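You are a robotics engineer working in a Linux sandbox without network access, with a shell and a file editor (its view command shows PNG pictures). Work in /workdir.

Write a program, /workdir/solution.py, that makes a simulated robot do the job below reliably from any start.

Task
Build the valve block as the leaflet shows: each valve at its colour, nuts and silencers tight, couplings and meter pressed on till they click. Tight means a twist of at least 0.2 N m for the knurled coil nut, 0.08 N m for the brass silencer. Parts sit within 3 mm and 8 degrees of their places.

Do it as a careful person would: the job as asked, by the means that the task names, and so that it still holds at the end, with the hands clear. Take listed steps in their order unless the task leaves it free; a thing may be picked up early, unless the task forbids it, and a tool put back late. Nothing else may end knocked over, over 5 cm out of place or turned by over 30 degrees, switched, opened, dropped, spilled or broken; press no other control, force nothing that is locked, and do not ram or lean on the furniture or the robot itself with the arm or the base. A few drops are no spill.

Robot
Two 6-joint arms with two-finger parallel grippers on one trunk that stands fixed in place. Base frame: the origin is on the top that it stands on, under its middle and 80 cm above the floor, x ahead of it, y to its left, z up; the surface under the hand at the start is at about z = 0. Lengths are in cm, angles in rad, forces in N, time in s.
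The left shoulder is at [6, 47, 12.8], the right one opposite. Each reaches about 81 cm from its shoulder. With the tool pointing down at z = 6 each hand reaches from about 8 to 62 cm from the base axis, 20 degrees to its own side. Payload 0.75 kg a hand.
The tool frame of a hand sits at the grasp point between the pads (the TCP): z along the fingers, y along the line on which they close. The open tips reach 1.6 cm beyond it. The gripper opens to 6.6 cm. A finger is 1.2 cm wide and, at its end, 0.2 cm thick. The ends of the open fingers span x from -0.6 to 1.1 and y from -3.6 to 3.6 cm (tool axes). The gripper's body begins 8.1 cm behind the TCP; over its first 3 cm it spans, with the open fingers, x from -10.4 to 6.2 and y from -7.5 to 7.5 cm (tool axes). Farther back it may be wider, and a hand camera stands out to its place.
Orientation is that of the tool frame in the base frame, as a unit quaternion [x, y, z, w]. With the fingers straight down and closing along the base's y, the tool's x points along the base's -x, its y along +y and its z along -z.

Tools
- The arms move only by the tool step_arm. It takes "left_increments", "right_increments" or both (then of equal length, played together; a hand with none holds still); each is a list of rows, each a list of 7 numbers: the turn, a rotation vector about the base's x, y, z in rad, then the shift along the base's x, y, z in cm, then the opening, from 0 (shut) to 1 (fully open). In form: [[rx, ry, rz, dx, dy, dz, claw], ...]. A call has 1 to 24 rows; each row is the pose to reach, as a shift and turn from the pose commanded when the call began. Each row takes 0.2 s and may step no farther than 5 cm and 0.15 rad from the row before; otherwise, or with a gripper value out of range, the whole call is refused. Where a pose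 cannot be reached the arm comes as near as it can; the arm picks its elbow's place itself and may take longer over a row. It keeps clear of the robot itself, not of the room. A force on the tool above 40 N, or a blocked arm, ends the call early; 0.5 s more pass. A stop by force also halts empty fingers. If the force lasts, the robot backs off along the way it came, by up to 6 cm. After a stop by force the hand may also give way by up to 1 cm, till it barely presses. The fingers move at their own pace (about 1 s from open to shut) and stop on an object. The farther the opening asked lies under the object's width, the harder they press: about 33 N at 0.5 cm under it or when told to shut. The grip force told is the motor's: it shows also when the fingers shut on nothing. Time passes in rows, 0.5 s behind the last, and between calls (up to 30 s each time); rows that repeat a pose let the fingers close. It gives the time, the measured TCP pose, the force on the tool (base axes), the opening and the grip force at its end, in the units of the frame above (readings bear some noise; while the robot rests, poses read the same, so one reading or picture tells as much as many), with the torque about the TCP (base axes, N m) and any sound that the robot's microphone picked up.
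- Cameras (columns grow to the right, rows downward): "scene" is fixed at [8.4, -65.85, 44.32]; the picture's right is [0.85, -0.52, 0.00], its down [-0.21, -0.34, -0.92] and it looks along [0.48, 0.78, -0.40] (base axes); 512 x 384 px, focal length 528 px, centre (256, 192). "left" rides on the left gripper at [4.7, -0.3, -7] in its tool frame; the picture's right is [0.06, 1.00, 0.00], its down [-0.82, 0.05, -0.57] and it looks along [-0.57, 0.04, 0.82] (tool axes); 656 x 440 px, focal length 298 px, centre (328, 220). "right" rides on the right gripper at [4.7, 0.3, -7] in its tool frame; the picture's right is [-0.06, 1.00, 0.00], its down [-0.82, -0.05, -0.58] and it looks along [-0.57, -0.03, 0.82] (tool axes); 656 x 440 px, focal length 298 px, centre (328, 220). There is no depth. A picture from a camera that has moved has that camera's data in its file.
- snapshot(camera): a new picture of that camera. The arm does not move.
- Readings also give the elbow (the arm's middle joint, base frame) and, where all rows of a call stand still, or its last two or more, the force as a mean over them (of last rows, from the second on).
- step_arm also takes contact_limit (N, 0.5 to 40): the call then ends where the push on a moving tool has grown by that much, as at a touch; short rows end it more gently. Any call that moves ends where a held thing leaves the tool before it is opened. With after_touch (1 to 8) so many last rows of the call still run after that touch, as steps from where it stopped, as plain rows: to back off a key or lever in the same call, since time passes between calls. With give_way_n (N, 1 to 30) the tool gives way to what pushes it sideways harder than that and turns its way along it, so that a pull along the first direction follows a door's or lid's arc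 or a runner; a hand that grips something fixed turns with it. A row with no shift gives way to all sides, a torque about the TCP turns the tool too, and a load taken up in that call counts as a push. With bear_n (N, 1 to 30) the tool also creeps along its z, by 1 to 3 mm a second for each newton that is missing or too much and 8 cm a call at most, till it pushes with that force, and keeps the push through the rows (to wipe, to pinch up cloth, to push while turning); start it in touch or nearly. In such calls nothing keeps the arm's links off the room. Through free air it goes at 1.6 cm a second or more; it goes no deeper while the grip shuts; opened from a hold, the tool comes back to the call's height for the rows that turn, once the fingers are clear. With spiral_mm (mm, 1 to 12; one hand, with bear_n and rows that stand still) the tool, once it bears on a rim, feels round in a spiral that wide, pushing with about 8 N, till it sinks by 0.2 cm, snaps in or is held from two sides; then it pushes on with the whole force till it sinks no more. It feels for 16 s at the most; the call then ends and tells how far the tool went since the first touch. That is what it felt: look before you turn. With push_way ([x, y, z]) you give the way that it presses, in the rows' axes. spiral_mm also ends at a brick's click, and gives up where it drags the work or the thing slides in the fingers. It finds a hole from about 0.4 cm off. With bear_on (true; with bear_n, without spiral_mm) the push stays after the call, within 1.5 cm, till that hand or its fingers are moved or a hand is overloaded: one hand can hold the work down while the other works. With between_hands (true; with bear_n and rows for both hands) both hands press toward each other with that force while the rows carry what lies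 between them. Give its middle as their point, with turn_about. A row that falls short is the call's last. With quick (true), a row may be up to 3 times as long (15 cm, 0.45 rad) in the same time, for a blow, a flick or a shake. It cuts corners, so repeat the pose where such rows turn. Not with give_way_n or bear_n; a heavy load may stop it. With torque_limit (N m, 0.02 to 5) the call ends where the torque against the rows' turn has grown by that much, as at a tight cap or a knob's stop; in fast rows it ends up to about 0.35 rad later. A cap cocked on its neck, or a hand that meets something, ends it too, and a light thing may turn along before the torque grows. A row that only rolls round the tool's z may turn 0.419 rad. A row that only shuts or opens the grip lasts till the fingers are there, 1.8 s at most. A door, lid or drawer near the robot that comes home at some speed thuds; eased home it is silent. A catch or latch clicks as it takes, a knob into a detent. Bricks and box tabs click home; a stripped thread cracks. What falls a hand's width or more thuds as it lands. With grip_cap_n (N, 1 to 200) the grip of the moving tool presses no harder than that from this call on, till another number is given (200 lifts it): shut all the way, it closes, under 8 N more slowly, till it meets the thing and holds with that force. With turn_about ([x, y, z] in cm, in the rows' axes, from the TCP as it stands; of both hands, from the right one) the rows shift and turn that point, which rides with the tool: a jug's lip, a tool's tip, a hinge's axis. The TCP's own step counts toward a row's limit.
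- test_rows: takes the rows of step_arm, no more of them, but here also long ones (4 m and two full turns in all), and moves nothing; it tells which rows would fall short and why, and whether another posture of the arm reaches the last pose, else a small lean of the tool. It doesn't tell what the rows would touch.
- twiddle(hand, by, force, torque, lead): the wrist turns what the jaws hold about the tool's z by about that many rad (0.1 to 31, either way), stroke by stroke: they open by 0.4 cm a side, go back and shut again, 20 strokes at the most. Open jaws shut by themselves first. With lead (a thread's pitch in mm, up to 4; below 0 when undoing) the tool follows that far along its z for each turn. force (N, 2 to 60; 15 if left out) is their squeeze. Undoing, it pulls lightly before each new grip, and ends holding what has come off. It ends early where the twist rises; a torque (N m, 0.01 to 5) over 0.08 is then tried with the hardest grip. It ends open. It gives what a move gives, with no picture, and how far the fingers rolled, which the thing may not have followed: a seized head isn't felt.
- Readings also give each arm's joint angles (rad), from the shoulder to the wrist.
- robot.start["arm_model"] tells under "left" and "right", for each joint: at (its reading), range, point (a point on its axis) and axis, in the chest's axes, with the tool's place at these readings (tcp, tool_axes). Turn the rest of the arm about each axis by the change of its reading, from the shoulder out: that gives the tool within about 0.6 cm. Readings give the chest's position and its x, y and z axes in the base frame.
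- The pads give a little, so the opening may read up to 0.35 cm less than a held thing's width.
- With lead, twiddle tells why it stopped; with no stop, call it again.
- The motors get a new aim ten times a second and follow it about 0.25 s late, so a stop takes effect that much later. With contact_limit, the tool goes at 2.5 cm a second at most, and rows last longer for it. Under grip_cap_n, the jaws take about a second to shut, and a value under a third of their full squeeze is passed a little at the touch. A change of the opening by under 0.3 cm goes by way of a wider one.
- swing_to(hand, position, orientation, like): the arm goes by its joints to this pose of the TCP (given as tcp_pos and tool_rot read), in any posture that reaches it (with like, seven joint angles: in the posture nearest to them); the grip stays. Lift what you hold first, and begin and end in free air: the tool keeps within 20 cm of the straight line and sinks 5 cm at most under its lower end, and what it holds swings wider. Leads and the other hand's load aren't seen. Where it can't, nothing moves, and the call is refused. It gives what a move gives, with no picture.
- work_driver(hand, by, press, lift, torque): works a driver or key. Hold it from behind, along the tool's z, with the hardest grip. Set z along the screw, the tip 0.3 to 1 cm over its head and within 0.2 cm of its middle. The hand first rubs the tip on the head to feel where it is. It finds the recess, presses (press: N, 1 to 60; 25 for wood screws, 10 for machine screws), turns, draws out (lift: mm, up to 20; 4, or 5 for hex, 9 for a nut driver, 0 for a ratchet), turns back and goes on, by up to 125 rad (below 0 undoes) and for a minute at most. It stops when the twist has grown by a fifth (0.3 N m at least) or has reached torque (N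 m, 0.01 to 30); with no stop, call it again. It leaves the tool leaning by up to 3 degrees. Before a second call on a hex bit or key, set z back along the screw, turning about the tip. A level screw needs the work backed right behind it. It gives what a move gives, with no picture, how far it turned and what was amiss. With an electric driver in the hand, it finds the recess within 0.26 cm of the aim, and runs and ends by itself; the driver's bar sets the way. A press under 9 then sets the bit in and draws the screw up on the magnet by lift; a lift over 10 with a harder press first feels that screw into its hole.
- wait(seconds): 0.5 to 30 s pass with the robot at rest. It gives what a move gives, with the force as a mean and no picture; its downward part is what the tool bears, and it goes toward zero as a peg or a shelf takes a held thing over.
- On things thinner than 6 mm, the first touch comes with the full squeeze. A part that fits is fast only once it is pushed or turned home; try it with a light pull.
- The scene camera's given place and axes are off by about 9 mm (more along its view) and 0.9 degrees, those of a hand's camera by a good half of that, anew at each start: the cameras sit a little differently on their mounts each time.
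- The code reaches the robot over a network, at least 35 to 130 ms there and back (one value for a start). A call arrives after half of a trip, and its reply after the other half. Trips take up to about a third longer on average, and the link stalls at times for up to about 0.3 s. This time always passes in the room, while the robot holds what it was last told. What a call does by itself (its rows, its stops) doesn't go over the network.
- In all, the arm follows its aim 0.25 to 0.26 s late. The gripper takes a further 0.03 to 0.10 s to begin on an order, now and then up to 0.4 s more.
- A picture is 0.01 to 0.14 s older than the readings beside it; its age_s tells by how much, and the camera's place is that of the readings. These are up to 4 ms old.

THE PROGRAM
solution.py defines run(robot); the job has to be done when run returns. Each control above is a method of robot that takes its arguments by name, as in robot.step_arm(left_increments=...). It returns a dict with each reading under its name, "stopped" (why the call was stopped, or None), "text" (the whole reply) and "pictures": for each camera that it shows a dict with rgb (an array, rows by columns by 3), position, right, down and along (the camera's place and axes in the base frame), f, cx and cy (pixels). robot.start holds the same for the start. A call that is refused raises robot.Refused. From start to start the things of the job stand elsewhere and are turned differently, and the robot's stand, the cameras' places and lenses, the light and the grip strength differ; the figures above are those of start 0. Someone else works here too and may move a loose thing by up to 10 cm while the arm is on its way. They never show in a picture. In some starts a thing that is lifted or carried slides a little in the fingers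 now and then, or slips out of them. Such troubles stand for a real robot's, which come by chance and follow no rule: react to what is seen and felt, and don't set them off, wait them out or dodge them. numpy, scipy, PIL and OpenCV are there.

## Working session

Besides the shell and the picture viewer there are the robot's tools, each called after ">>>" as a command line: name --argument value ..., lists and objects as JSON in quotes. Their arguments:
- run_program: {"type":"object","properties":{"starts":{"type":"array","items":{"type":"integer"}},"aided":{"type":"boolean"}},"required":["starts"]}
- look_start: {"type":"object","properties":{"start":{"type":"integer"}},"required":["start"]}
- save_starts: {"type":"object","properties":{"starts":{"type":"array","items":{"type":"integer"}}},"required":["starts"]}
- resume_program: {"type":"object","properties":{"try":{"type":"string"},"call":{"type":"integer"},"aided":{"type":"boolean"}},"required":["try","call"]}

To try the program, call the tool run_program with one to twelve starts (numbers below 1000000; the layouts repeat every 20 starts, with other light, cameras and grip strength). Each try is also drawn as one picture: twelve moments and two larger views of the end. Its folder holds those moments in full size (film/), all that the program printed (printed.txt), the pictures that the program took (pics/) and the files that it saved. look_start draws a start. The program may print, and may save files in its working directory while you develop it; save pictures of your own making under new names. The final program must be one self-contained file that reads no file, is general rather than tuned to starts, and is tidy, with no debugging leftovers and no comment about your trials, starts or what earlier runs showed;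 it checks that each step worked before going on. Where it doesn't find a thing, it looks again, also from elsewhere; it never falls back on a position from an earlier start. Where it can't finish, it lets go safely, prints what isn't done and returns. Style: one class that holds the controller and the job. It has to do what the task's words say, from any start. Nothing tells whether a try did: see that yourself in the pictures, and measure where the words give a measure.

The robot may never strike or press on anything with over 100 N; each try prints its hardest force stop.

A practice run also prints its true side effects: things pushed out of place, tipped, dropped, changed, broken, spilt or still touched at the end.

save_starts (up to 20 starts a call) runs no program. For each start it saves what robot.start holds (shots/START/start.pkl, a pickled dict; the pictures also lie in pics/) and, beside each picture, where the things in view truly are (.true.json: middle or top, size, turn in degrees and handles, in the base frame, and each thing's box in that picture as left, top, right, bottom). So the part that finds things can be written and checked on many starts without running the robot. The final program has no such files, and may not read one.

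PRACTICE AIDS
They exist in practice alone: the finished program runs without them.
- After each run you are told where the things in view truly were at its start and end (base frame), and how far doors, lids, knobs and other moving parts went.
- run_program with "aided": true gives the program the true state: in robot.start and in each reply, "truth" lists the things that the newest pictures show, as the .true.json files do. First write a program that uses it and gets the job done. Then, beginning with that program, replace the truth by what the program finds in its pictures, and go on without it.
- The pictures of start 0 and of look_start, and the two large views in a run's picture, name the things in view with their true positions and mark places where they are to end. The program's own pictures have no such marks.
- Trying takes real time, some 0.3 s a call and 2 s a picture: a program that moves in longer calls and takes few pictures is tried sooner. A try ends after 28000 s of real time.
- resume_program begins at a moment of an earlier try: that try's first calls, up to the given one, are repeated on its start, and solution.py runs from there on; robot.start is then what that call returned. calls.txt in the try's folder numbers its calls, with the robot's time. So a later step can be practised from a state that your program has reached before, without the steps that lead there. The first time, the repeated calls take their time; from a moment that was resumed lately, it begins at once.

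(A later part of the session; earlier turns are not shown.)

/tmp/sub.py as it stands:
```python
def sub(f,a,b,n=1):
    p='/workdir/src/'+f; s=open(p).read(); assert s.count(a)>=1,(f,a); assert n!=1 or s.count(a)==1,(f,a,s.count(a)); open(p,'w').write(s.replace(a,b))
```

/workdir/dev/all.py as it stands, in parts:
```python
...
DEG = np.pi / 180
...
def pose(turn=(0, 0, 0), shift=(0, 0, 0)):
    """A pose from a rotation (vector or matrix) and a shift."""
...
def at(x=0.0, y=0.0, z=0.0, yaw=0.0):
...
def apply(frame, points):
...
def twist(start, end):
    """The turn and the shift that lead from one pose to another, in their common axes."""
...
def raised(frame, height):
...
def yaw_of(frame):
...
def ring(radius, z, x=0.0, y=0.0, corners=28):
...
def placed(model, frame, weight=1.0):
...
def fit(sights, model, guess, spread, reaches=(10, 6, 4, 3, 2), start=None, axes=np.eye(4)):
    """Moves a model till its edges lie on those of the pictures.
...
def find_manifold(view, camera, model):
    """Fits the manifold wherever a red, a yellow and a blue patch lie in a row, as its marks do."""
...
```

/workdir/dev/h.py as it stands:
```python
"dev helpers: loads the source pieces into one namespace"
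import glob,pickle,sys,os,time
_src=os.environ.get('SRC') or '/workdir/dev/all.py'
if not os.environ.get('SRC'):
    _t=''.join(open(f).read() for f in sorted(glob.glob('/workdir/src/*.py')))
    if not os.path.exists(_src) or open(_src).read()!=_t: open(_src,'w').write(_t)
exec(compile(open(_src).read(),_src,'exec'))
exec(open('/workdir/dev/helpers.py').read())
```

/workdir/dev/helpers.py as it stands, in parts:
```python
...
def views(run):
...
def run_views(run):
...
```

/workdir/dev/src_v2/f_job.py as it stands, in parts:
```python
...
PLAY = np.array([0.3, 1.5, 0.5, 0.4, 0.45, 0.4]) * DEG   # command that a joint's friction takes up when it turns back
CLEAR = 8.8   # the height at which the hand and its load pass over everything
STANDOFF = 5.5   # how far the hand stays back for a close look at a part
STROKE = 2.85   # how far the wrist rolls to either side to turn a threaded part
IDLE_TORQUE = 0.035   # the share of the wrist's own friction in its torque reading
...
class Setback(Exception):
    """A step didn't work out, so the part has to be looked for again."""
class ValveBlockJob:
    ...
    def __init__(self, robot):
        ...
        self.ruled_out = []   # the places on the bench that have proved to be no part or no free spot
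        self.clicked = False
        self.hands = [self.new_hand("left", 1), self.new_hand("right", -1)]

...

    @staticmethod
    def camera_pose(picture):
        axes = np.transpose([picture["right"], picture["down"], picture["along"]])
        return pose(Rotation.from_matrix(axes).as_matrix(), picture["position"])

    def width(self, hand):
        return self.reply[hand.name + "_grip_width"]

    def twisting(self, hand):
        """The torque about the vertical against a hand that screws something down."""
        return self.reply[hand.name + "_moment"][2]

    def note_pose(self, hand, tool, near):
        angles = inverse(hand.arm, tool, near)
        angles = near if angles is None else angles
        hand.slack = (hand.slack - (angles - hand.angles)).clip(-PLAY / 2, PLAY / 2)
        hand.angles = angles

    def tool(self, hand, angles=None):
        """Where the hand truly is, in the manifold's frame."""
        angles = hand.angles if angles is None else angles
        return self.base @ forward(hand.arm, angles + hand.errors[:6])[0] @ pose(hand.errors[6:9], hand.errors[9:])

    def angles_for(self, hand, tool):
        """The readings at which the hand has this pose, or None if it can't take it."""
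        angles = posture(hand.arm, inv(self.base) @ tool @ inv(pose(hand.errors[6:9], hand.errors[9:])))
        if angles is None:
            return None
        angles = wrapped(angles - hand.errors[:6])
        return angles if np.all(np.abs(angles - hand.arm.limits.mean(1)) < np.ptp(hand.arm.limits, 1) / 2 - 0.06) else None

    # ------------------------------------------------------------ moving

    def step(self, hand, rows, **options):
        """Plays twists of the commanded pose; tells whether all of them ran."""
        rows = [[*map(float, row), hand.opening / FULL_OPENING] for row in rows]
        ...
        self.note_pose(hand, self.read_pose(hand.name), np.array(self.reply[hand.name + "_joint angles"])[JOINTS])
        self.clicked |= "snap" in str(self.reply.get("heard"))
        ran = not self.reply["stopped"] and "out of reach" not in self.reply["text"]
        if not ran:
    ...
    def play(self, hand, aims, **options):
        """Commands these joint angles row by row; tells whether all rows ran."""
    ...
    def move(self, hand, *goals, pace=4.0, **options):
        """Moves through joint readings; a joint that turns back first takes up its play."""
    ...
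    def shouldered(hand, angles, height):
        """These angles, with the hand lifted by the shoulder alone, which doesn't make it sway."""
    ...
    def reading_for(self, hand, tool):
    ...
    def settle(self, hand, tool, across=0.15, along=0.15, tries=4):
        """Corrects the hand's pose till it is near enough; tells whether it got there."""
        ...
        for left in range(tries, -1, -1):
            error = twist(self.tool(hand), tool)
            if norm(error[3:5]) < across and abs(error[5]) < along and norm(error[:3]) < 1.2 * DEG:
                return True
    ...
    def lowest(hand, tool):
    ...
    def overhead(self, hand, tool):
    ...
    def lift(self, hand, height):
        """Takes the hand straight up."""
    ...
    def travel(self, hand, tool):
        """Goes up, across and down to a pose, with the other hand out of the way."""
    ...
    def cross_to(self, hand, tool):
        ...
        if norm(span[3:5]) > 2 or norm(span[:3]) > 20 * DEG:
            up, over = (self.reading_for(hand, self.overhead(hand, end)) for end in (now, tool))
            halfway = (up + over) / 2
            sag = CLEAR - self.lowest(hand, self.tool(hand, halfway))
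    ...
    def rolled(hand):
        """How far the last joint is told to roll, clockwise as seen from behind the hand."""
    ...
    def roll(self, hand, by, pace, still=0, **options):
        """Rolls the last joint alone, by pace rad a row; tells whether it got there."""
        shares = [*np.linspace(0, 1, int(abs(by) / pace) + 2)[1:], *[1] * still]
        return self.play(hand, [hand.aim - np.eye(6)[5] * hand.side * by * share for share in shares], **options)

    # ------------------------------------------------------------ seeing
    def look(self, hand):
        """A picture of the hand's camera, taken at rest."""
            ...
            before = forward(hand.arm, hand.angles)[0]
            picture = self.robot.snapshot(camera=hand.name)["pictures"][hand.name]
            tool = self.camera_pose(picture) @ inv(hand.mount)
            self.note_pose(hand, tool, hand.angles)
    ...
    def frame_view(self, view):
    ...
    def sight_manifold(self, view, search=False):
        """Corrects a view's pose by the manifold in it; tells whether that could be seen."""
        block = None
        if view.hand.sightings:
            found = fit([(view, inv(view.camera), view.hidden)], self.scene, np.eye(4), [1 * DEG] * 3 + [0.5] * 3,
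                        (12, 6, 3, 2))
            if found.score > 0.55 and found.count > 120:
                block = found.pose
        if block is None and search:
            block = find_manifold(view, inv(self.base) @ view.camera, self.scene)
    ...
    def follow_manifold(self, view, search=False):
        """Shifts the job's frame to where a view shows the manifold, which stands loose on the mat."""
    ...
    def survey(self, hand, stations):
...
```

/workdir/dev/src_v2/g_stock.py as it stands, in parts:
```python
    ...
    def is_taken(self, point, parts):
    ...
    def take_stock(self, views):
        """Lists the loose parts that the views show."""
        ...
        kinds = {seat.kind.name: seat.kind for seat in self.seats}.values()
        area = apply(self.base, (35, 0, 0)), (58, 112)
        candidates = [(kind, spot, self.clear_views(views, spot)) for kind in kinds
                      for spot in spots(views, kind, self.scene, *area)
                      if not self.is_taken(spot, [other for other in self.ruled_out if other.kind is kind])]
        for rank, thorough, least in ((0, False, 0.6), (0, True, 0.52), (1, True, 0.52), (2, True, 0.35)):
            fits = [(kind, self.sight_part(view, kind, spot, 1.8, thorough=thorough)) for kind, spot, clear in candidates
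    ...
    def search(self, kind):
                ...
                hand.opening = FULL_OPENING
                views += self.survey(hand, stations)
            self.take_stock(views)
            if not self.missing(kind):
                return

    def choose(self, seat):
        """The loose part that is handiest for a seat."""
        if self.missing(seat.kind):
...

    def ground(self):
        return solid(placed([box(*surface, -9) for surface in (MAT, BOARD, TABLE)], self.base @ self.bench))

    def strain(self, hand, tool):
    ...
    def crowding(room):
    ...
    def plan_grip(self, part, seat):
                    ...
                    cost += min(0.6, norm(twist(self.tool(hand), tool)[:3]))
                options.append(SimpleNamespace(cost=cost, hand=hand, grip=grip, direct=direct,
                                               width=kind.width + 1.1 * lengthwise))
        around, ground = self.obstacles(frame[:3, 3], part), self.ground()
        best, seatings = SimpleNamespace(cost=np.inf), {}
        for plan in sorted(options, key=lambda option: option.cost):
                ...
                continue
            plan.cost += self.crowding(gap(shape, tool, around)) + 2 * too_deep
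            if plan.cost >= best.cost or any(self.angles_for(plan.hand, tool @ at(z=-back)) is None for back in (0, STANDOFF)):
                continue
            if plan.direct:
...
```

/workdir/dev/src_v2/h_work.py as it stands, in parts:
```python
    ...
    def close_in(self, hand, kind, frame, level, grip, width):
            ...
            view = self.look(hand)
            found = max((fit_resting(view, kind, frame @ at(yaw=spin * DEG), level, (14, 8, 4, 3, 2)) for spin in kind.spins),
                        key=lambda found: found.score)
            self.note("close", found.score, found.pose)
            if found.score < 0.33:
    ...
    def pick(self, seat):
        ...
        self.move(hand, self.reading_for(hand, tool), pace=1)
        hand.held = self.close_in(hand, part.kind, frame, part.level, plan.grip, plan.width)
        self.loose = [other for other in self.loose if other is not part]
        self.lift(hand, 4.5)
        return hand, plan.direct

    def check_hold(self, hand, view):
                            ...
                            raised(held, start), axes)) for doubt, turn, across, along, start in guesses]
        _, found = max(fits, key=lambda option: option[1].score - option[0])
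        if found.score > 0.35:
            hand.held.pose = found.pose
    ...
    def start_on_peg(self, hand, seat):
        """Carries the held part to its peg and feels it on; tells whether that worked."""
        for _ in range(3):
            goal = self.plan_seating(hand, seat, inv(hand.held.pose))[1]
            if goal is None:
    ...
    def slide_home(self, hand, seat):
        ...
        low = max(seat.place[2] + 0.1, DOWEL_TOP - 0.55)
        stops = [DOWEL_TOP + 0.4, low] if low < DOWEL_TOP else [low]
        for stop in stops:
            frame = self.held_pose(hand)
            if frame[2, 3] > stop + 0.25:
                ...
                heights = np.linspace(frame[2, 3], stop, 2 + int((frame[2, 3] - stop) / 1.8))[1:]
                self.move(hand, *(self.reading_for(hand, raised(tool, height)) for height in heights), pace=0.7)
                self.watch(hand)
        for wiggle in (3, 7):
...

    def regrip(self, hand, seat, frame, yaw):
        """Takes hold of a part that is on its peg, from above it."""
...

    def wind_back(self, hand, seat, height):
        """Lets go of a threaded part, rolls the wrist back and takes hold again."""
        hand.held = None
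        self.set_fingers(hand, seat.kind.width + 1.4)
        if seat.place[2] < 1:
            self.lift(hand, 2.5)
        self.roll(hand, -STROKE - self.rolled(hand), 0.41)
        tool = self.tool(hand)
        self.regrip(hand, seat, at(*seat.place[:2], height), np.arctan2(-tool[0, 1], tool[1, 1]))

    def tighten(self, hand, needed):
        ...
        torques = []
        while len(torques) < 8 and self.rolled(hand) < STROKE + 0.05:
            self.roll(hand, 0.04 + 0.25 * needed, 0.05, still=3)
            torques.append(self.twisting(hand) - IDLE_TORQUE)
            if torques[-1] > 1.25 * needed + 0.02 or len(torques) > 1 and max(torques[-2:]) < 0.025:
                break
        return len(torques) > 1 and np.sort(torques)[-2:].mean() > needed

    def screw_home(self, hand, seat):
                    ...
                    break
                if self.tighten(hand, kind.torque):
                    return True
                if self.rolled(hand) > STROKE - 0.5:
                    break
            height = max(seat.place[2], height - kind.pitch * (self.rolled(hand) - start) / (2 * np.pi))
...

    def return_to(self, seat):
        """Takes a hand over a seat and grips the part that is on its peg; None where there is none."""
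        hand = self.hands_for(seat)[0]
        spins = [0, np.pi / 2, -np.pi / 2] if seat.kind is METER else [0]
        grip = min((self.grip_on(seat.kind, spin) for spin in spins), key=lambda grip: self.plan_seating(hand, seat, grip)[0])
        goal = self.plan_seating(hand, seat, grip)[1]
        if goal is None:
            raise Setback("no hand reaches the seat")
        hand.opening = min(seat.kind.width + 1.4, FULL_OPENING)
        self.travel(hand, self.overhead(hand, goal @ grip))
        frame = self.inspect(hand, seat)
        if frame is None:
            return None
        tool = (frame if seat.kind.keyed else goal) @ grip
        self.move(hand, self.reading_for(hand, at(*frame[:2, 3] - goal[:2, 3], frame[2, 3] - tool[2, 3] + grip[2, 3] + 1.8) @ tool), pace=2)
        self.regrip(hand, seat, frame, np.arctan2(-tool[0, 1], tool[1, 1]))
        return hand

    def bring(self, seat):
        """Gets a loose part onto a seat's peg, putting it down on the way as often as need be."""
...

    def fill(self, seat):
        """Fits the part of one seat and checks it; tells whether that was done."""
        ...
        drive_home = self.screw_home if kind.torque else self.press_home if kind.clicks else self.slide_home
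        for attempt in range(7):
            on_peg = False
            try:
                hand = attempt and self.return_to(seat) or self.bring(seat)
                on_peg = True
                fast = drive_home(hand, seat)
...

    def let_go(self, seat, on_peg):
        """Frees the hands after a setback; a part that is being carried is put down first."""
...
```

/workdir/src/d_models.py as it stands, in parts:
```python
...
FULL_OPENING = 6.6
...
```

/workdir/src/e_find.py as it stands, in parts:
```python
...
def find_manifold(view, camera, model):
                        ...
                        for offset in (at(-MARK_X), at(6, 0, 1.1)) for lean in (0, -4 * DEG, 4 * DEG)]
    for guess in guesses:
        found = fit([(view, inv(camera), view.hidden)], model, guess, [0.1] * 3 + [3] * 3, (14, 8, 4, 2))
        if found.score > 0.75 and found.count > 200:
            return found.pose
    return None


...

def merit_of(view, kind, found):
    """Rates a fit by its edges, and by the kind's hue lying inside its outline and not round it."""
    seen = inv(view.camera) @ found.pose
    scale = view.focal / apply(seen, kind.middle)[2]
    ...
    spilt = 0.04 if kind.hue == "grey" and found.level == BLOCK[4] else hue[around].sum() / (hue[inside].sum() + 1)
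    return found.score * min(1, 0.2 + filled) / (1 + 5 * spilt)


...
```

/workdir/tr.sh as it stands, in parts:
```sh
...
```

```bash
cd /workdir; cat > /tmp/p4.py <<'E'
exec(open('/tmp/sub.py').read())
sub('e_find.py','''def merit_of(view, kind, found):
    """Rates a fit by its edges, and by the kind's hue lying inside its outline and not round it."""
''','''def unevenness(view, points):
    """How much the brightness varies along a ring of points."""
    brightness = np.log(colours_at(view, points).mean(1) + 20)
    return np.abs(brightness - np.roll(brightness, 2)).sum() / (len(brightness) + 1)


def merit_of(view, kind, found):
    """Rates a fit by its edges, and by the kind's hue lying inside its outline and not round it.

    A nut that stands the right way up also shows a plain top.
    """
''')
sub('e_find.py','''    return found.score * min(1, 0.2 + filled) / (1 + 5 * spilt)
''','''    uneven = unevenness(view, apply(found.pose, ring(0.85, 1.45))) if kind is NUT and found.pose[2, 2] > 0.5 else 0
    return found.score * min(1, 0.2 + filled) / (1 + 5 * spilt + 5 * max(0, uneven - 0.05))
''')
# ---- moving
sub('f_job.py','''            up, over = (self.reading_for(hand, self.overhead(hand, end)) for end in (now, tool))
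''','''            up, over = self.angles_for(hand, self.overhead(hand, now)), self.reading_for(hand, self.overhead(hand, tool))
            if up is None:
                up = self.shouldered(hand, hand.angles, max(0, CLEAR - self.lowest(hand, now)))
''')
sub('f_job.py','''            error = twist(self.tool(hand), tool)
            if norm(error[3:5]) < across''','''            error, push = twist(self.tool(hand), tool), self.reply[hand.name + "_ft_force"][2]
            if push > BLOCKED:
                self.play(hand, [self.shouldered(hand, hand.aim, push / STIFFNESS)])
                return False
            if norm(error[3:5]) < across''')
sub('f_job.py','''CLEAR = 8.8 ''','''STIFFNESS = 22   # the newtons with which a hand presses for each cm that it is kept from its command
BLOCKED = 15   # the push from below that friction alone doesn't explain
CLEAR = 8.8 ''')
sub('f_job.py','''        """Rolls the last joint alone, by pace rad a row; tells whether it got there."""
        shares = [*np.linspace(0, 1, int(abs(by) / pace) + 2)[1:], *[1] * still]
        return self.play(hand, [hand.aim - np.eye(6)[5] * hand.side * by * share for share in shares], **options)
''','''        """Lets the arm go slack and rolls the last joint alone, by pace rad a row; tells whether it got there."""
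        start = hand.aim - hand.slack * (np.arange(6) < 5)
        shares = [*np.linspace(0, 1, int(abs(by) / pace) + 2), *[1] * still]
        return self.play(hand, [start - np.eye(6)[5] * hand.side * by * share for share in shares], **options)
''')
E
python /tmp/p4.py; python /tmp/t4.py | grep -v -E "coil|meter"; cat > /tmp/t8.py <<'E'
exec(open('/workdir/dev/h.py').read())
# how often the manifold locks in the views over it, and from how far off
J=object.__new__(ValveBlockJob)
rng=np.random.default_rng(0)
JB={}
for run in ['016_start0']+['017_start%d'%k for k in (200,203,204,206,211,216)]:
    V=run_views(run)
    filled=[]
    T=open(f'/workdir/runs/{run}/trace.txt').read().split('\n')
    ev=[]; cur=None
    for l in T:
        if '> fill' in l: cur=l.split('> fill ')[1]
        if '= fill True' in l and cur: ev.append((int(l.split()[0]),next(s for s in SEATS if f'{s.kind.name}@{s.place}'==cur.strip())))
    for n,m in V.meta.items():
        if not m['tag'].endswith('inspect') or n>500: continue
        v=V(n); v.hand.sightings=[1]; J.base=v.base
        J.scene=manifold()+[s for k,o in ev if k<n for s in placed(o.kind.model,at(*o.place),.5)]
        f=fit([(v,inv(v.camera),v.hidden)],J.scene,np.eye(4),[1*DEG]*3+[.5]*3,(12,6,3,2))
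        r=[]
        for k in range(6):
            a=k*1.05; P=at(1.2*np.cos(a),1.2*np.sin(a),0,rng.normal()*2*DEG)
            g=fit([(v,inv(P@v.camera),v.hidden)],J.scene,np.eye(4),[1*DEG,1*DEG,3*DEG,1.5,1.5,.3],(40,25,12,6,3,2))
            r.append(g.score)
        print(run[-3:],n,v.tool[:2,3].round(0),'%.2f %d'%(f.score,f.count),f.pose[:3,3].round(2),np.array(r))
E
python /tmp/t8.py
```

```text
[([-1.5, 2.8, 0.5], 180), ([16.7, -22.0, -2.6], 0), ([17.0, -26.7, -2.6], 0)]
  nut [-1.4  3.   0.7] ['465:0.53/0.64 L0 t173 [-1.4  3.   0.9]', '467:0.51/0.61 L0 t89 [-1.6  2.8  1.3]', None]
[([-1.6, 2.8, 0.5], 180), ([-3.2, 12.3, 0.5], 0), ([17.0, -26.9, -2.6], 0)]
  nut [-1.6  3.   0.7] ['647:0.50/0.61 L0 t178 [-1.4  3.   0.7]', '649:0.52/0.62 L0 t179 [-1.4  3.   0.7]', '660:0.27/0.57 L0 t13 [-1.7  2.4  0.9]']
  nut [-3.4 12.6  0.7] ['647:0.65/0.78 L0 t11 [-3.1 12.5  0.9]', '641:0.58/0.70 L0 t2 [-3.  12.6  0.7]']
[([-1.5, 2.8, 0.5], 180), ([-3.2, 12.3, 0.5], 0), ([-2.5, 8.5, 0.5], 180)]
  nut [-1.6  3.   0.7] ['835:0.51/0.61 L0 t179 [-1.4  3.   0.7]', '837:0.46/0.55 L0 t179 [-1.4  3.   0.7]', '848:0.34/0.44 L0 t89 [-2.4  2.   1.3]']
  nut [-2.4  9.   0.7] ['835:0.50/0.60 L0 t166 [-2.4  8.6  1. ]', '837:0.45/0.54 L0 t179 [-2.5  8.7  0.7]', '829:0.54/0.65 L0 t179 [-2.3  8.7  0.7]']
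  nut [-3.4 12.8  0.7] ['835:0.67/0.80 L0 t4 [-3.  12.5  0.8]', '829:0.63/0.75 L0 t2 [-3.  12.5  0.7]']
[([-1.5, 2.8, 0.5], 180), ([-3.2, 12.3, 0.5], 0), ([-2.5, 8.5, 0.5], 180)]
  nut [-1.6  3.   0.7] ['951:0.46/0.56 L0 t179 [-1.4  3.   0.7]', '953:0.48/0.58 L0 t89 [-1.6  2.5  1.3]', '964:0.31/0.40 L0 t91 [-2.5  2.5  1.3]']
  nut [-2.6  9.   0.7] ['951:0.48/0.57 L0 t178 [-2.5  8.6  0.8]', '945:0.38/0.65 L0 t2 [-2.4  9.1  0.7]', '953:0.50/0.61 L0 t179 [-2.5  8.6  0.7]']
  nut [-3.4 12.8  0.7] ['951:0.65/0.77 L0 t12 [-3.  12.5  0.9]', '945:0.63/0.76 L0 t1 [-3.  12.5  0.7]']
rt0 75 [0. 6.] 0.74 427 [0.01 0.01 0.01] [0.53 0.34 0.74 0.15 0.59 0.74]
rt0 125 [-0. -6.] 0.73 507 [ 0.   -0.01  0.03] [0.73 0.73 0.43 0.09 0.73 0.73]
rt0 156 [-0.  0.] 0.71 639 [-0.03 -0.04  0.07] [0.71 0.71 0.71 0.11 0.71 0.71]
rt0 178 [-1.  6.] 0.62 555 [ 0.01 -0.03 -0.01] [0.62 0.57 0.62 0.16 0.62 0.62]
rt0 217 [ 0. -6.] 0.67 577 [0.03 0.02 0.03] [0.67 0.67 0.67 0.19 0.67 0.67]
rt0 242 [ 1. -0.] 0.67 686 [ 0.04 -0.02  0.01] [0.67 0.67 0.67 0.15 0.67 0.67]
rt0 264 [-2.  6.] 0.69 619 [0.01 0.01 0.02] [0.69 0.69 0.69 0.53 0.69 0.69]
rt0 304 [-0. -7.] 0.73 600 [-0.14 -0.16 -0.02] [0.73 0.73 0.73 0.16 0.73 0.73]
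rt0 322 [ 0. -6.] 0.70 606 [ 0.06 -0.02  0.07] [0.7  0.7  0.7  0.21 0.7  0.7 ]
rt0 326 [ 0. -6.] 0.68 614 [ 0.12  0.02 -0.03] [0.68 0.68 0.68 0.68 0.68 0.68]
rt0 335 [ 0. -6.] 0.72 601 [0.14 0.03 0.04] [0.72 0.72 0.72 0.72 0.72 0.72]
rt0 357 [-1.  0.] 0.68 695 [0.04 0.02 0.03] [0.45 0.68 0.68 0.15 0.68 0.68]
rt0 455 [0. 6.] 0.66 659 [ 0.03  0.09 -0.01] [0.39 0.4  0.67 0.14 0.66 0.67]
200 74 [-0.  6.] 0.74 447 [ 0.03 -0.05 -0.05] [0.55 0.52 0.74 0.12 0.37 0.74]
200 97 [0. 6.] 0.69 537 [ 0.04  0.   -0.01] [0.6  0.49 0.69 0.12 0.57 0.69]
200 106 [0. 6.] 0.81 441 [ 0.08 -0.01  0.06] [0.82 0.81 0.82 0.12 0.69 0.81]
200 125 [-0.  6.] 0.76 485 [ 0.06 -0.03  0.04] [0.76 0.76 0.76 0.1  0.72 0.76]
200 211 [-0.  6.] 0.74 222 [-0.02  0.08  0.07] [0.75 0.46 0.3  0.52 0.52 0.75]
203 86 [ 0. -6.] 0.75 518 [ 0.03 -0.03  0.  ] [0.74 0.75 0.65 0.18 0.74 0.5 ]
203 109 [ 0. -6.] 0.69 558 [ 0.02 -0.04 -0.  ] [0.69 0.68 0.65 0.13 0.69 0.5 ]
203 123 [ 0. -6.] 0.80 541 [ 0.12 -0.02 -0.06] [0.8  0.8  0.8  0.22 0.8  0.8 ]
203 153 [ 0. -6.] 0.76 543 [ 0.1  -0.04  0.05] [0.76 0.76 0.76 0.13 0.76 0.76]
203 239 [ 0. -6.] 0.35 542 [-0.3  -0.03  0.03] [0.76 0.76 0.09 0.14 0.76 0.76]
203 287 [-0. -6.] 0.79 513 [-0.19  0.11  0.01] [0.79 0.79 0.79 0.2  0.79 0.79]
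204 155 [  1. -11.] 0.25 173 [-0.46 -0.32 -0.11] [0.46 0.41 0.1  0.08 0.44 0.46]
204 191 [  1. -12.] 0.25 202 [-0.41 -0.3   0.17] [0.77 0.48 0.06 0.12 0.49 0.77]
204 227 [  1. -12.] 0.21 200 [-0.38 -0.27 -0.09] [0.54 0.49 0.1  0.12 0.76 0.76]
204 263 [  1. -12.] 0.23 194 [-0.41 -0.29 -0.21] [0.78 0.74 0.36 0.08 0.5  0.78]
204 332 [  1. -12.] 0.76 174 [-0.03 -0.14 -0.11] [0.26 0.76 0.46 0.4  0.76 0.28]
204 379 [  1. -12.] 0.70 145 [-0.09 -0.13  0.06] [0.7  0.7  0.33 0.7  0.7  0.7 ]
206 74 [-1. 12.] 0.65 318 [ 0.04  0.13 -0.09] [0.65 0.21 0.65 0.09 0.22 0.65]
206 104 [-4.  6.] 0.74 631 [0.03 0.01 0.01] [0.74 0.74 0.74 0.74 0.74 0.74]
206 223 [  1. -12.] 0.76 298 [ 0.14  0.1  -0.01] [0.37 0.3  0.76 0.76 0.5  0.76]
211 87 [-4.  6.] 0.73 706 [ 0.05  0.13 -0.05] [0.73 0.73 0.73 0.73 0.73 0.73]
211 106 [-4. -6.] 0.77 575 [ 0.01  0.02 -0.07] [0.78 0.78 0.78 0.78 0.77 0.78]
211 127 [-4. -0.] 0.75 586 [0.05 0.09 0.01] [0.73 0.75 0.75 0.75 0.75 0.59]
211 148 [-1. 12.] 0.74 300 [-0.03  0.   -0.09] [0.74 0.74 0.74 0.21 0.39 0.74]
211 229 [  1. -12.] 0.82 254 [-0.24 -0.46 -0.05] [0.81 0.81 0.4  0.54 0.81 0.81]
211 242 [  1. -12.] 0.54 71 [ 0.06  0.   -0.14] [0.42 0.32 0.31 0.08 0.44 0.14]
216 103 [-4.  6.] 0.74 553 [-0.05 -0.03  0.01] [0.74 0.74 0.74 0.74 0.74 0.74]
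216 123 [-4. -6.] 0.75 626 [ 0.02  0.03 -0.01] [0.75 0.75 0.75 0.75 0.75 0.75]
216 143 [-4. -0.] 0.77 570 [ 0.04  0.01 -0.02] [0.77 0.77 0.77 0.77 0.77 0.77]
216 162 [-1. 12.] 0.70 340 [-0.07 -0.07  0.12] [0.7  0.35 0.7  0.7  0.26 0.7 ]
216 232 [ -4. -12.] 0.81 371 [-0.56 -0.36  0.01] [0.81 0.81 0.45 0.08 0.81 0.81]
216 264 [ -4. -12.] 0.78 181 [ 0.02  0.11 -0.04] [0.36 0.22 0.39 0.78 0.78 0.78]
```

```bash
cd /workdir; cat > /tmp/t9.py <<'E'
exec(open('/workdir/dev/h.py').read())
V=run_views('016_start0')
scene=manifold()+[s for o in SEATS[:9] for s in placed(o.kind.model,at(*o.place),.5)]
_fit=fit; S=[]
def fit(*a,**k):
    r=_fit(*a,**k); S.append((r.score,r.count,r.pose)); return r
for n,m in V.meta.items():
    if 455<=n<=512 or n in (519,591,596,598,773,779):
        v=V(n); f=_fit([(v,inv(v.camera),v.hidden)],scene,np.eye(4),[1*DEG]*3+[.5]*3,(12,6,3,2))
        if f.count<120: continue
        S.clear(); t=time.time(); b=find_manifold(v,inv(v.base)@v.camera,scene)
        good=[s for s in S if norm((v.base@s[2]-f.pose)[:3,3])<.5]; bad=[s for s in S if norm((v.base@s[2]-f.pose)[:3,3])>=.5 and s[1]>200]
        print(n,m['tag'][-10:],'%.2f %d'%(f.score,f.count),b is not None and (v.base@b)[:3,3].round(1),len(S),'good %.2f bad %.2f'%(max([s[0] for s in good],default=0),max([s[0] for s in bad],default=0)),'%.1fs'%(time.time()-t))
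E
python /tmp/t9.py
```

```text
455 to/inspect 0.66 659 False 24 good 0.66 bad 0.20 2.4s
457 ose/search 0.75 136 False 0 good 0.00 bad 0.00 0.0s
459 ose/search 0.69 192 False 0 good 0.00 bad 0.00 0.0s
465 ose/search 0.77 568 [ 0.1  0.  -0. ] 1 good 0.77 bad 0.00 0.1s
467 ose/search 0.75 441 [ 0.1  0.  -0. ] 19 good 0.75 bad 0.18 1.5s
478 ose/search 0.78 483 [0.1 0.  0. ] 1 good 0.78 bad 0.00 0.1s
480 ose/search 0.79 149 False 0 good 0.00 bad 0.00 0.0s
488 ose/search 0.82 197 False 0 good 0.00 bad 0.00 0.0s
490 ose/search 0.73 242 False 6 good 0.00 bad 0.10 0.6s
492 ose/search 0.82 355 False 6 good 0.00 bad 0.14 0.4s
494 ose/search 0.78 196 False 0 good 0.00 bad 0.00 0.0s
497 ose/search 0.75 266 False 0 good 0.00 bad 0.00 0.0s
503 ose/search 0.72 443 False 36 good 0.72 bad 0.44 2.9s
505 ose/search 0.68 290 False 0 good 0.00 bad 0.00 0.0s
507 ose/search 0.77 463 [ 0.1  0.  -0. ] 31 good 0.77 bad 0.19 2.6s
509 ose/search 0.76 482 [ 0.1  0.  -0. ] 10 good 0.76 bad 0.23 0.9s
519 down/watch 0.71 432 False 102 good 0.72 bad 0.55 7.9s
591 _peg/watch 0.69 593 False 12 good 0.69 bad 0.15 1.2s
596 lign/watch 0.67 647 False 18 good 0.67 bad 0.19 1.8s
598 _peg/watch 0.67 638 False 18 good 0.67 bad 0.21 1.8s
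773 _peg/watch 0.67 627 False 24 good 0.68 bad 0.18 2.5s
779 lign/watch 0.66 640 False 18 good 0.66 bad 0.20 1.8s
```

```bash
cd /workdir; cat > /tmp/p5.py <<'E'
exec(open('/tmp/sub.py').read())
sub('e_find.py','''    for guess in guesses:
        found = fit([(view, inv(camera), view.hidden)], model, guess, [0.1] * 3 + [3] * 3, (14, 8, 4, 2))
        if found.score > 0.75 and found.count > 200:
            return found.pose
    return None
''','''    best, least = None, 0.64
    for guess in guesses:
        found = fit([(view, inv(camera), view.hidden)], model, guess, [0.1] * 3 + [3] * 3, (14, 8, 4, 2))
        if found.score > least and found.count > 200:
            best, least = found.pose, found.score
        if least > 0.75:
            break
    return best


def track_manifold(view, model):
    """Fits the manifold near the place where a view is expected to show it."""
    def from_start(start):
        found = fit([(view, inv(view.camera), view.hidden)], model, start, [1 * DEG] * 3 + [0.5] * 3, (12, 6, 3, 2))
        found.score *= found.count > 120
        return found

    found = from_start(np.eye(4))
    if found.count > 80 and (found.score < 0.64 or norm(found.pose[:2, 3]) > 0.4):
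        found = max(found, *(from_start(at(*start)) for start in ring(0.9, 0, corners=8)), key=lambda other: other.score)
    return found.pose if found.score > 0.55 else None
''')
sub('f_job.py','''        block = None
        if view.hand.sightings:
            found = fit([(view, inv(view.camera), view.hidden)], self.scene, np.eye(4), [1 * DEG] * 3 + [0.5] * 3,
                        (12, 6, 3, 2))
            if found.score > 0.55 and found.count > 120:
                block = found.pose
        if block is None and search:''','''        block = track_manifold(view, self.scene) if view.hand.sightings else None
        if block is None and search:''')
# ---- stock
sub('g_stock.py','''        area = apply(self.base, (35, 0, 0)), (58, 112)
''','''        area = apply(self.base, (35, 0, 0)), (58, 112)
''')
sub('g_stock.py','''                      if not self.is_taken(spot, [other for other in self.ruled_out if other.kind is kind])]
''','''                      if outside(BOARD, apply(inv(self.base @ self.bench), spot)) < 5 or abs(spot[1]) < 40
                      if not self.is_taken(spot, [other for other in self.ruled_out if other.kind is kind])]
''')
sub('g_stock.py','''    def ground(self):
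        return solid(placed([box(*surface, -9) for surface in (MAT, BOARD, TABLE)], self.base @ self.bench))
''','''    def ground(self, margin=0.0):
        """The mat, the board and the table as one solid, widened by a margin."""
        surfaces = np.array([MAT, BOARD, TABLE]) + np.array([-1, 1, -1, 1, 0]) * margin
        return solid(placed([box(*surface, -9) for surface in surfaces], self.base @ self.bench))
''')
sub('g_stock.py','''                options.append(SimpleNamespace(cost=cost, hand=hand''','''                for miss in (twist(self.base @ other, tool) for other in self.failed_grips):
                    cost += 1.5 * (norm(miss[3:]) < 2 and norm(miss[:3]) < 28 * DEG)
                options.append(SimpleNamespace(cost=cost, hand=hand''')
sub('g_stock.py','''        around, ground = self.obstacles(frame[:3, 3], part), self.ground()
''','''        around, ground, ledges = self.obstacles(frame[:3, 3], part), self.ground(), self.ground(0.7)
''')
sub('g_stock.py','''            plan.cost += self.crowding(gap(shape, tool, around)) + 2 * too_deep
''','''            plan.cost += self.crowding(gap(shape, tool, around)) + 2 * too_deep
            plan.cost += 2 * (-0.05 - gap(shape, tool, ledges)).clip(0)
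''')
sub('f_job.py','''        self.clicked = False
        self.hands =''','''        self.failed_grips = []   # the tool's poses in which picking up didn't work, in the robot's base frame
        self.at_seat = False   # whether the present part may have got onto its peg
        self.clicked = False
        self.hands =''')
# ---- work
sub('h_work.py','''            found = max((fit_resting(view, kind, frame @ at(yaw=spin * DEG), level, (14, 8, 4, 3, 2)) for spin in kind.spins),
                        key=lambda found: found.score)
''','''            for starts in (np.zeros((1, 3)), np.vstack([np.zeros(3), ring(0.6, 0, corners=6)])):
                found = max((fit_resting(view, kind, at(*start) @ frame @ at(yaw=spin * DEG), level, (14, 8, 4, 3, 2))
                             for start in starts for spin in kind.spins), key=lambda found: found.score)
                if found.score > 0.55:
                    break
''')
sub('h_work.py','''        hand.held = self.close_in(hand, part.kind, frame, part.level, plan.grip, plan.width)
        self.loose = [other for other in self.loose if other is not part]
        self.lift(hand, 4.5)
''','''        self.failed_grips.append(inv(self.base) @ tool)
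        hand.held = self.close_in(hand, part.kind, frame, part.level, plan.grip, plan.width)
        self.loose = [other for other in self.loose if other is not part]
        self.failed_grips.pop()
        self.lift(hand, 4.5)
''')
sub('h_work.py','''        _, found = max(fits, key=lambda option: option[1].score - option[0])
''','''        if norm(twist(held, fits[-1][1].pose)[:3]) < 3 * DEG:
            fits.pop()
        _, found = max(fits, key=lambda option: option[1].score - option[0])
''')
sub('h_work.py','''        self.clicked = False
        for spiral''','''        self.clicked, self.at_seat = False, True
        for spiral''')
sub('h_work.py','''        stops = [DOWEL_TOP + 0.4, low] if low < DOWEL_TOP else [low]
        for stop in stops:
''','''        for stop in [DOWEL_TOP + 0.4] * 2 * (low < DOWEL_TOP) + [low] * 2:
''')
sub('h_work.py','''for height in heights), pace=0.7)
''','''for height in heights), pace=0.7,
                          contact_limit=20)
''')
sub('h_work.py','''        while len(torques) < 8 and self.rolled(hand) < STROKE + 0.05:
            self.roll(hand, 0.04 + 0.25 * needed, 0.05, still=3)
            torques.append(self.twisting(hand) - IDLE_TORQUE)
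            if torques[-1] > 1.25 * needed + 0.02 or len(torques) > 1 and max(torques[-2:]) < 0.025:
                break
        return len(torques) > 1 and np.sort(torques)[-2:].mean() > needed
''','''        while len(torques) < 8 and self.rolled(hand) < STROKE + 0.05:
            self.roll(hand, 0.04 + 0.25 * needed, 0.05, still=3)
            torques.append(self.twisting(hand) - IDLE_TORQUE)
            if len(torques) > 1 and (np.mean(torques[-2:]) > needed + 0.03 or max(torques[-2:]) < 0.025):
                break
        return len(torques) > 1 and np.mean(torques[-3 if len(torques) == 8 else -2:]) > needed
''')
sub('h_work.py','''        """Lets go of a threaded part, rolls the wrist back and takes hold again."""
        hand.held = None
''','''        """Lets go of a threaded part, rolls the wrist back and takes hold again."""
        self.follow_peg(hand, seat)
        hand.held = None
''')
sub('h_work.py','''    def wind_back(self, hand, seat, height):''','''    def follow_peg(self, hand, seat):
        """Shifts the job's frame to where the held part shows its peg to be."""
        self.base = at(*seat.place[:2] - self.held_pose(hand)[:2, 3]) @ self.base

    def wind_back(self, hand, seat, height):''')
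sub('h_work.py','''                if self.tighten(hand, kind.torque):
                    return True
''','''                if self.tighten(hand, kind.torque):
                    self.follow_peg(hand, seat)
                    return True
''')
sub('h_work.py','''        self.travel(hand, self.overhead(hand, goal @ grip))
        frame = self.inspect(hand, seat)
''','''        self.travel(hand, self.overhead(hand, goal @ grip))
        if not self.follow_manifold(self.look(hand), search=True):
            self.refind_manifold(hand)
        self.travel(hand, self.overhead(hand, goal @ grip))
        frame = self.inspect(hand, seat)
''')
sub('h_work.py','''        frame = self.inspect(hand, seat)
        if frame is None:
            return None
''','''        frame = self.inspect(hand, seat)
        if frame is None:
            self.at_seat = False
            return None
''')
sub('h_work.py','''        for attempt in range(7):
            on_peg = False
            try:
                hand = attempt and self.return_to(seat) or self.bring(seat)
''','''        self.at_seat, self.failed_grips = False, []
        for _ in range(9):
            on_peg = False
            try:
                hand = self.at_seat and self.return_to(seat) or self.bring(seat)
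''')
E
python /tmp/p5.py; grep -n "at_seat\|self.loose = \[\]\|self.loose, \|, \[\]" src/*.py
```

```text
src/c_arm.py:23:    frame, axes, points = np.eye(4), [], []
src/f_job.py:35:        self.loose = []   # the parts on the bench, in the robot's base frame
src/f_job.py:38:        self.at_seat = False   # whether the present part may have got onto its peg
src/f_job.py:103:            hand.held, self.loose = None, []
src/g_stock.py:51:        self.loose = []
src/h_work.py:152:        self.clicked, self.at_seat = False, True
src/h_work.py:285:            self.at_seat = False
src/h_work.py:305:        self.at_seat, self.failed_grips = False, []
src/h_work.py:309:                hand = self.at_seat and self.return_to(seat) or self.bring(seat)
```

```bash
cd /workdir; cat > /tmp/p6.py <<'E'
exec(open('/tmp/sub.py').read())
sub('h_work.py','''        self.clicked, self.at_seat = False, True
        for spiral''','''        for spiral''')
sub('h_work.py','''        """Carries the held part to its peg and feels it on; tells whether that worked."""
''','''        """Carries the held part to its peg and feels it on; tells whether that worked."""
        self.clicked, self.at_seat = False, True
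''')
s=open('/workdir/src/h_work.py').read()
a=s.index('    def return_to(self, seat):'); b=s.index('    def bring(self, seat):')
s=s[:a]+'''    def return_to(self, seat):
        """Takes an empty hand over a seat. Gives the hand and the pose of the part on the peg, if there is one."""
        hand = self.hands_for(seat)[0]
        spins = [0, np.pi / 2, -np.pi / 2] if seat.kind is METER else [0]
        grip = min((self.grip_on(seat.kind, spin) for spin in spins), key=lambda grip: self.plan_seating(hand, seat, grip)[0])
        goal = self.plan_seating(hand, seat, grip)[1]
        if goal is None:
            raise Setback("no hand reaches the seat")
        hand.opening = min(seat.kind.width + 1.4, FULL_OPENING)
        self.travel(hand, self.overhead(hand, goal @ grip))
        if not self.follow_manifold(self.look(hand), search=True):
            self.refind_manifold(hand)
        self.travel(hand, self.overhead(hand, goal @ grip))
        return hand, self.inspect(hand, seat)

'''+s[b:]
a=s.index('    def fill(self, seat):'); b=s.index('    def let_go(')
s=s[:a]+'''    @staticmethod
    def is_home(seat, frame):
        return frame[2, 3] < seat.place[2] + 0.27 and (seat.kind.round or abs(yaw_of(frame)) < 7 * DEG)

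    def fill(self, seat):
        """Fits the part of one seat and checks it; tells whether that was done."""
        kind = seat.kind
        drive_home = self.screw_home if kind.torque else self.press_home if kind.clicks else self.slide_home
        self.at_seat, self.failed_grips, fast = False, [], False
        for _ in range(9):
            on_peg = False
            try:
                hand, frame = self.return_to(seat) if self.at_seat else (None, None)
                if frame is None:
                    self.at_seat = fast = False
                    hand = self.bring(seat)
                if not (fast and self.is_home(seat, frame)):
                    on_peg = True
                    if not hand.held:
                        self.regrip(hand, seat, frame)
                    fast = drive_home(hand, seat)
                    self.release(hand)
                    frame = self.inspect(hand, seat)
                if frame is None:
                    raise Setback("it isn't to be seen on its peg")
                if not (fast and self.is_home(seat, frame)):
                    raise Setback("it isn't home")
                self.scene = self.scene + placed(kind.model, at(*seat.place, yaw_of(frame)), 0.5)
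                return True
            except (Setback, self.robot.Refused) as trouble:
                print(f"{kind.name}: {trouble}")
                self.let_go(seat, on_peg)
        return False

'''+s[b:]
a=s.index('    def regrip('); b=s.index('    def follow_peg(')
s=s[:a]+'''    def regrip(self, hand, seat, frame):
        """Takes hold of a part that is on its peg, from above it."""
        kind, tool = seat.kind, self.tool(hand)
        grip = self.grip_on(kind, np.arctan2(-tool[0, 1], tool[1, 1]) - yaw_of(frame) if kind.round else 0)
        grip = raised(grip, max(0, 0.15 - kind.tips))
        height = tool[2, 3] - (frame @ grip)[2, 3]
        if height > 3.2:
            self.move(hand, self.reading_for(hand, raised(frame @ grip, 2.2)), pace=2)
        if height > 1.2:
            self.settle(hand, raised(frame @ grip, 1.8), 0.25, 0.5, 3)
            self.move(hand, self.reading_for(hand, frame @ grip), pace=1)
        hand.held = self.close_in(hand, kind, frame, frame[2, 3], grip, kind.width)

'''+s[b:]
open('/workdir/src/h_work.py','w').write(s)
sub('h_work.py','''        tool = self.tool(hand)
        self.regrip(hand, seat, at(*seat.place[:2], height), np.arctan2(-tool[0, 1], tool[1, 1]))
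''','''        self.regrip(hand, seat, at(*seat.place[:2], height))
''')
sub('g_stock.py','''                views += self.survey(hand, stations)
            self.take_stock(views)
''','''                views += self.survey(hand, stations)
            for view in views[::-1]:
                self.frame_view(view)
                if self.follow_manifold(view, search=True):
                    break
            self.take_stock(views)
''')
sub('f_job.py','''        self.clicked |= "snap" in str(self.reply.get("heard"))
''','''        self.listen(self.reply)
''')
sub('f_job.py','''    def note_pose(self, hand, tool, near):''','''    def listen(self, reply):
        self.clicked |= "snap" in str(reply.get("heard"))

    def note_pose(self, hand, tool, near):''')
sub('f_job.py','''            picture = self.robot.snapshot(camera=hand.name)["pictures"][hand.name]
''','''            reply = self.robot.snapshot(camera=hand.name)
            self.listen(reply)
            picture = reply["pictures"][hand.name]
''')
E
python /tmp/p6.py; grep -h "snap" runs/017_start2{06,11,16}/trace.txt | cut -c1-330 | head -8; grep -h -i -E "heard|thud" runs/01[67]*/trace.txt | grep -v snap | sed -E 's/ +/ /g' | cut -c1-250 | head
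```

```text
  70  105.0    step l 2 {'bear_n': 6, 'spiral_mm': 4} <-1.31 11.78 3.34 y-0 t0.4> F [7.1, -10.7, 7.6] Mz -0.06 w 3.78 q6 1.04/1.04 stopped in row 2 (left hand): it sank and bears again, or is held from two sides; the commanded pose is now the measured one ['the left tool went since the first touch: [0.06, -0.02, -0.17]', 'heard:
 101  144.8   step r 8 {'bear_n': 10} <-4.23 5.93 3.02 y-0 t3.1> F [-1.2, -4.0, 10.6] Mz 0.01 w 1.4 q6 1.05/1.05  ['heard: snap']
  84  125.8   step r 8 {'bear_n': 13} <-4.36 6.06 2.91 y1 t17.3> F [-6.0, -12.1, 14.6] Mz -0.1 w 1.43 q6 1.55/1.55  ['heard: snap']
 103  156.2   step r 8 {'bear_n': 10} <-4.43 -5.93 3.51 y-1 t0.4> F [-1.1, -4.3, 13.6] Mz 0.07 w 1.41 q6 1.26/1.27  ['heard: snap']
 124  188.0   step r 8 {'bear_n': 13} <-4.26 0.11 2.78 y-0 t1.4> F [-2.4, -5.7, 14.1] Mz 0.05 w 1.43 q6 1.30/1.30  ['heard: snap']
 144  215.6    step l 2 {'bear_n': 6, 'spiral_mm': 4} <-1.30 11.68 3.37 y-15 t0.5> F [2.3, -4.4, 3.0] Mz 0.03 w 3.81 q6 0.86/0.86 stopped in row 2 (left hand): it sank and bears again, or is held from two sides; the commanded pose is now the measured one ['the left tool went since the first touch: [0.0, 0.0, -0.08]', 'heard: sna
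 100  142.0   step l 8 {'bear_n': 10} <-4.33 6.06 2.98 y-0 t2.6> F [-1.5, 3.4, 11.2] Mz -0.03 w 1.41 q6 1.02/1.02  ['heard: snap']
 119  173.2    step r 2 {'bear_n': 6, 'spiral_mm': 4} <-4.13 -6.00 2.96 y-0 t0.7> F [-3.8, -6.0, -4.6] Mz -0.03 w 1.41 q6 1.03/1.03 stopped in row 2 (right hand): it sank and bears again, or is held from two sides; the commanded pose is now the measured one ['the right tool went since the first touch: [0.01, -0.01, -0.52]', 'hea
```

```bash
cd /workdir; ./tr.sh 017_start211 74 87 | cut -c1-220; echo; ./tr.sh 017_start211 116 127 | cut -c1-220;  echo; ./tr.sh 017_start206 95 103 | cut -c1-220
```

```text
 74 104.4 step r 2 <-4.25 6.24 5.30 y0 t0.2> F [0.7, 2.8, 3.1] Mz 0.0 w 1.41 q6 1.33/1.33 
 75 105.2 step r 1 <-4.33 5.99 4.48 y0 t0.2> F [1.1, 4.4, 3.6] Mz 0.01 w 1.41 q6 1.33/1.33 
 76 105.2 held <0.86 -0.00 2.61 y15 t15.8> part at <-5.20 6.01 1.83 y-15 t15.8> drift [-0. 0.02 -0.04] TRUE [20.2, 1.0, 7.7] y-26.0 t20 foot 1.60
 77 106.7 step r 3 <-4.67 6.01 4.21 y0 t12.6> F [3.1, 13.8, 0.5] Mz -0.02 w 1.41 q6 1.49/1.49 
 78 107.7 step r 2 <-4.51 5.94 4.19 y1 t15.2> F [3.2, 14.7, -0.1] Mz -0.07 w 1.41 q6 1.51/1.52 
 79 108.5 step r 1 <-4.47 5.96 4.32 y1 t15.7> F [2.6, 12.2, -2.2] Mz -0.04 w 1.41 q6 1.52/1.53 
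 80 108.5 held <0.87 -0.01 2.61 y15 t15.8> part at <-4.56 5.94 1.57 y-15 t0.3> drift [ 0.03 0. -0.01] TRUE [20.4, 0.9, 7.5] y-24.0 t4 foot 1.60
 81 121.2 step r 2 {'bear_n': 6, 'spiral_mm': 6} <-4.35 6.01 3.29 y0 t17.0> F [1.1, 4.7, 2.4] Mz -0.08 w 1.41 q6 1.55/1.55 row 2 : it sank and bears again, or is held from two sides
 82 121.2 held <0.92 -0.00 2.56 y15 t18.2> part at <-4.53 6.01 0.57 y-14 t3.2> drift [-0.04 -0.13 -0. ] TRUE [20.6, 1.1, 6.5] y-22.0 t5 foot 0.60
 82 121.2 = start_on_peg True [1.3s]
 82 121.2 > press_home right coupling@(-4.6, 6.0, 0.3)
 83 123.6 step r 8 {'bear_n': 10} <-4.38 5.99 3.03 y1 t17.2> F [-2.3, -3.6, 11.7] Mz -0.07 w 1.43 q6 1.55/1.55 
 84 125.8 step r 8 {'bear_n': 13} <-4.36 6.06 2.91 y1 t17.3> F [-6.0, -12.1, 14.6] Mz -0.1 w 1.43 q6 1.55/1.55 ['heard: snap']
 84 125.8 = press_home True 
 85 127.3 step r 3 <-3.88 6.09 1.98 y1 t17.1> F [-0.1, -0.7, 2.1] Mz -0.06 w 2.92 q6 1.55/1.55 
 86 129.5 step r 8 <-3.94 5.87 5.61 y1 t16.4> F [0.2, 0.6, -5.6] Mz 0.02 w 2.92 q6 1.50/1.50 
 86 129.5 > inspect right coupling@(-4.6, 6.0, 0.3)
 87 129.5 note inspect 0.78 <-4.60 5.99 0.29 y0 t0.1>
 87 129.5 = inspect <-4.60 5.99 0.29 y0 t0.1> 
 87 129.5 = fill True [2.1s]
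 87 129.5 PRINT coupling fitted
 87 129.5 > fill coupling@(-4.6, -6.0, 0.3)
 87 129.5 CHECKPOINT c13 87
 87 129.5 = plan_grip {cost=0.01 hand=right grip=<0.29 0.08 2.55 y15 t0.0> direct=True width=1.55 opening=3.55} 

 116 174.5 step r 3 <-4.17 0.38 6.09 y-0 t0.6> F [0.3, 1.4, 3.7] Mz 0.0 w 1.41 q6 1.30/1.31 
 117 175.7 step r 3 <-4.19 -0.10 4.27 y-0 t0.4> F [-0.2, 1.6, 3.9] Mz 0.01 w 1.41 q6 1.30/1.30 
 118 175.7 held <0.34 0.02 2.45 y15 t0.0> part at <-4.50 -0.10 1.82 y-15 t0.4> drift [ 0.02 -0.02 -0. ] TRUE [20.7, -4.8, 7.6] y-112.0 t1 foot 1.70
 119 176.9 step r 1 <-4.22 0.03 4.16 y-0 t0.1> F [-0.3, 1.1, 2.8] Mz 0.05 w 1.41 q6 1.30/1.30 
 120 176.9 held <0.34 0.02 2.45 y15 t0.0> part at <-4.55 0.04 1.70 y-15 t0.1> drift [ 0.01 -0.02 -0.02] TRUE [20.7, -4.6, 7.4] y-112.0 t0 foot 1.60
 121 183.1 step r 2 {'bear_n': 6, 'spiral_mm': 4} <-4.30 -0.00 3.31 y-0 t0.9> F [-1.3, -3.0, -0.7] Mz 0.02 w 1.41 q6 1.30/1.30 row 2 : it sank and bears again, or is held from two sides
 122 183.1 held <0.39 0.01 2.52 y15 t3.9> part at <-4.62 0.04 0.76 y-15 t3.7> drift [ 0.05 -0.01 -0.02] TRUE [20.6, -4.6, 6.6] y-112.0 t4 foot 0.70
 122 183.1 = start_on_peg True [1.0s]
 122 183.1 > press_home right coupling@(-4.6, 0.0, 0.3)
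 123 185.8 step r 8 {'bear_n': 10} <-4.26 0.02 3.03 y-0 t1.4> F [-1.1, -3.6, 12.5] Mz 0.06 w 1.41 q6 1.30/1.30 
 124 188.0 step r 8 {'bear_n': 13} <-4.26 0.11 2.78 y-0 t1.4> F [-2.4, -5.7, 14.1] Mz 0.05 w 1.43 q6 1.30/1.30 ['heard: snap']
 124 188.0 = press_home True 
 125 189.6 step r 3 <-4.22 0.24 2.25 y-0 t1.5> F [-0.3, -0.4, 2.8] Mz 0.0 w 2.92 q6 1.30/1.30 
 126 191.9 step r 8 <-4.35 -0.18 6.19 y-0 t0.4> F [0.9, 0.6, -6.2] Mz 0.0 w 2.92 q6 1.30/1.30 
 126 191.9 > inspect right coupling@(-4.6, 0.0, 0.3)
 127 191.9 note inspect 0.91 <-4.60 0.00 0.37 y-0 t0.0>
 127 191.9 = inspect <-4.60 0.00 0.37 y-0 t0.0> 
 127 191.9 = fill True [2.1s]
 127 191.9 PRINT coupling fitted
 127 191.9 > fill meter@(-1.5, 11.8, 0.3)
 127 191.9 CHECKPOINT c17 127
 127 191.9 = plan_grip {cost=0.15 hand=left grip=<0.29 -0.08 3.25 y-15 t0.0> direct=True width=3.95 opening=5.95} 
 127 191.9 > park right

 95 133.1 step r 1 <-4.34 5.83 4.30 y-0 t0.5> F [0.4, -0.2, -4.2] Mz -0.04 w 1.4 q6 1.05/1.05 
 96 133.1 held <0.36 0.00 2.70 y15 t0.0> part at <-4.73 5.85 1.58 y-15 t0.5> drift [-0.01 0.04 -0.02] TRUE [30.3, -4.2, 7.4] y-107.0 t1 foot 1.60
 97 134.3 step r 1 <-4.28 5.99 4.59 y-0 t0.2> F [1.3, 1.8, -3.2] Mz -0.01 w 1.4 q6 1.05/1.05 
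 98 134.3 held <0.36 0.01 2.70 y15 t0.0> part at <-4.62 6.03 1.87 y-15 t0.1> drift [ 0.03 0.03 -0.02] TRUE [30.5, -4.0, 7.7] y-107.0 t1 foot 1.90
 99 142.4 step r 2 {'bear_n': 6, 'spiral_mm': 4} <-4.28 5.87 3.49 y-0 t2.6> F [-2.1, -5.4, -3.1] Mz -0.02 w 1.4 q6 1.05/1.05 row 2 : it sank and bears again, or is held from two sides
 100 142.4 held <0.35 -0.02 2.70 y15 t0.0> part at <-4.57 6.01 0.71 y-15 t2.7> drift [ 0. 0.04 -0.08] TRUE [30.4, -4.1, 6.6] y-110.0 t2 foot 0.70
 100 142.4 = start_on_peg True [1.1s]
 100 142.4 > press_home right coupling@(-4.6, 6.0, 0.3)
 101 144.8 step r 8 {'bear_n': 10} <-4.23 5.93 3.02 y-0 t3.1> F [-1.2, -4.0, 10.6] Mz 0.01 w 1.4 q6 1.05/1.05 ['heard: snap']
 101 144.8 = press_home True 
 102 147.0 step r 3 <-4.19 5.97 3.01 y-0 t3.3> F [3.7, 4.4, 1.5] Mz -0.02 w 2.92 q6 1.05/1.05 
 103 149.2 step r 8 <-4.25 5.87 6.92 y-0 t2.1> F [1.3, 1.7, -5.0] Mz -0.03 w 2.92 q6 1.05/1.05 
 103 149.2 > inspect right coupling@(-4.6, 6.0, 0.3)
```

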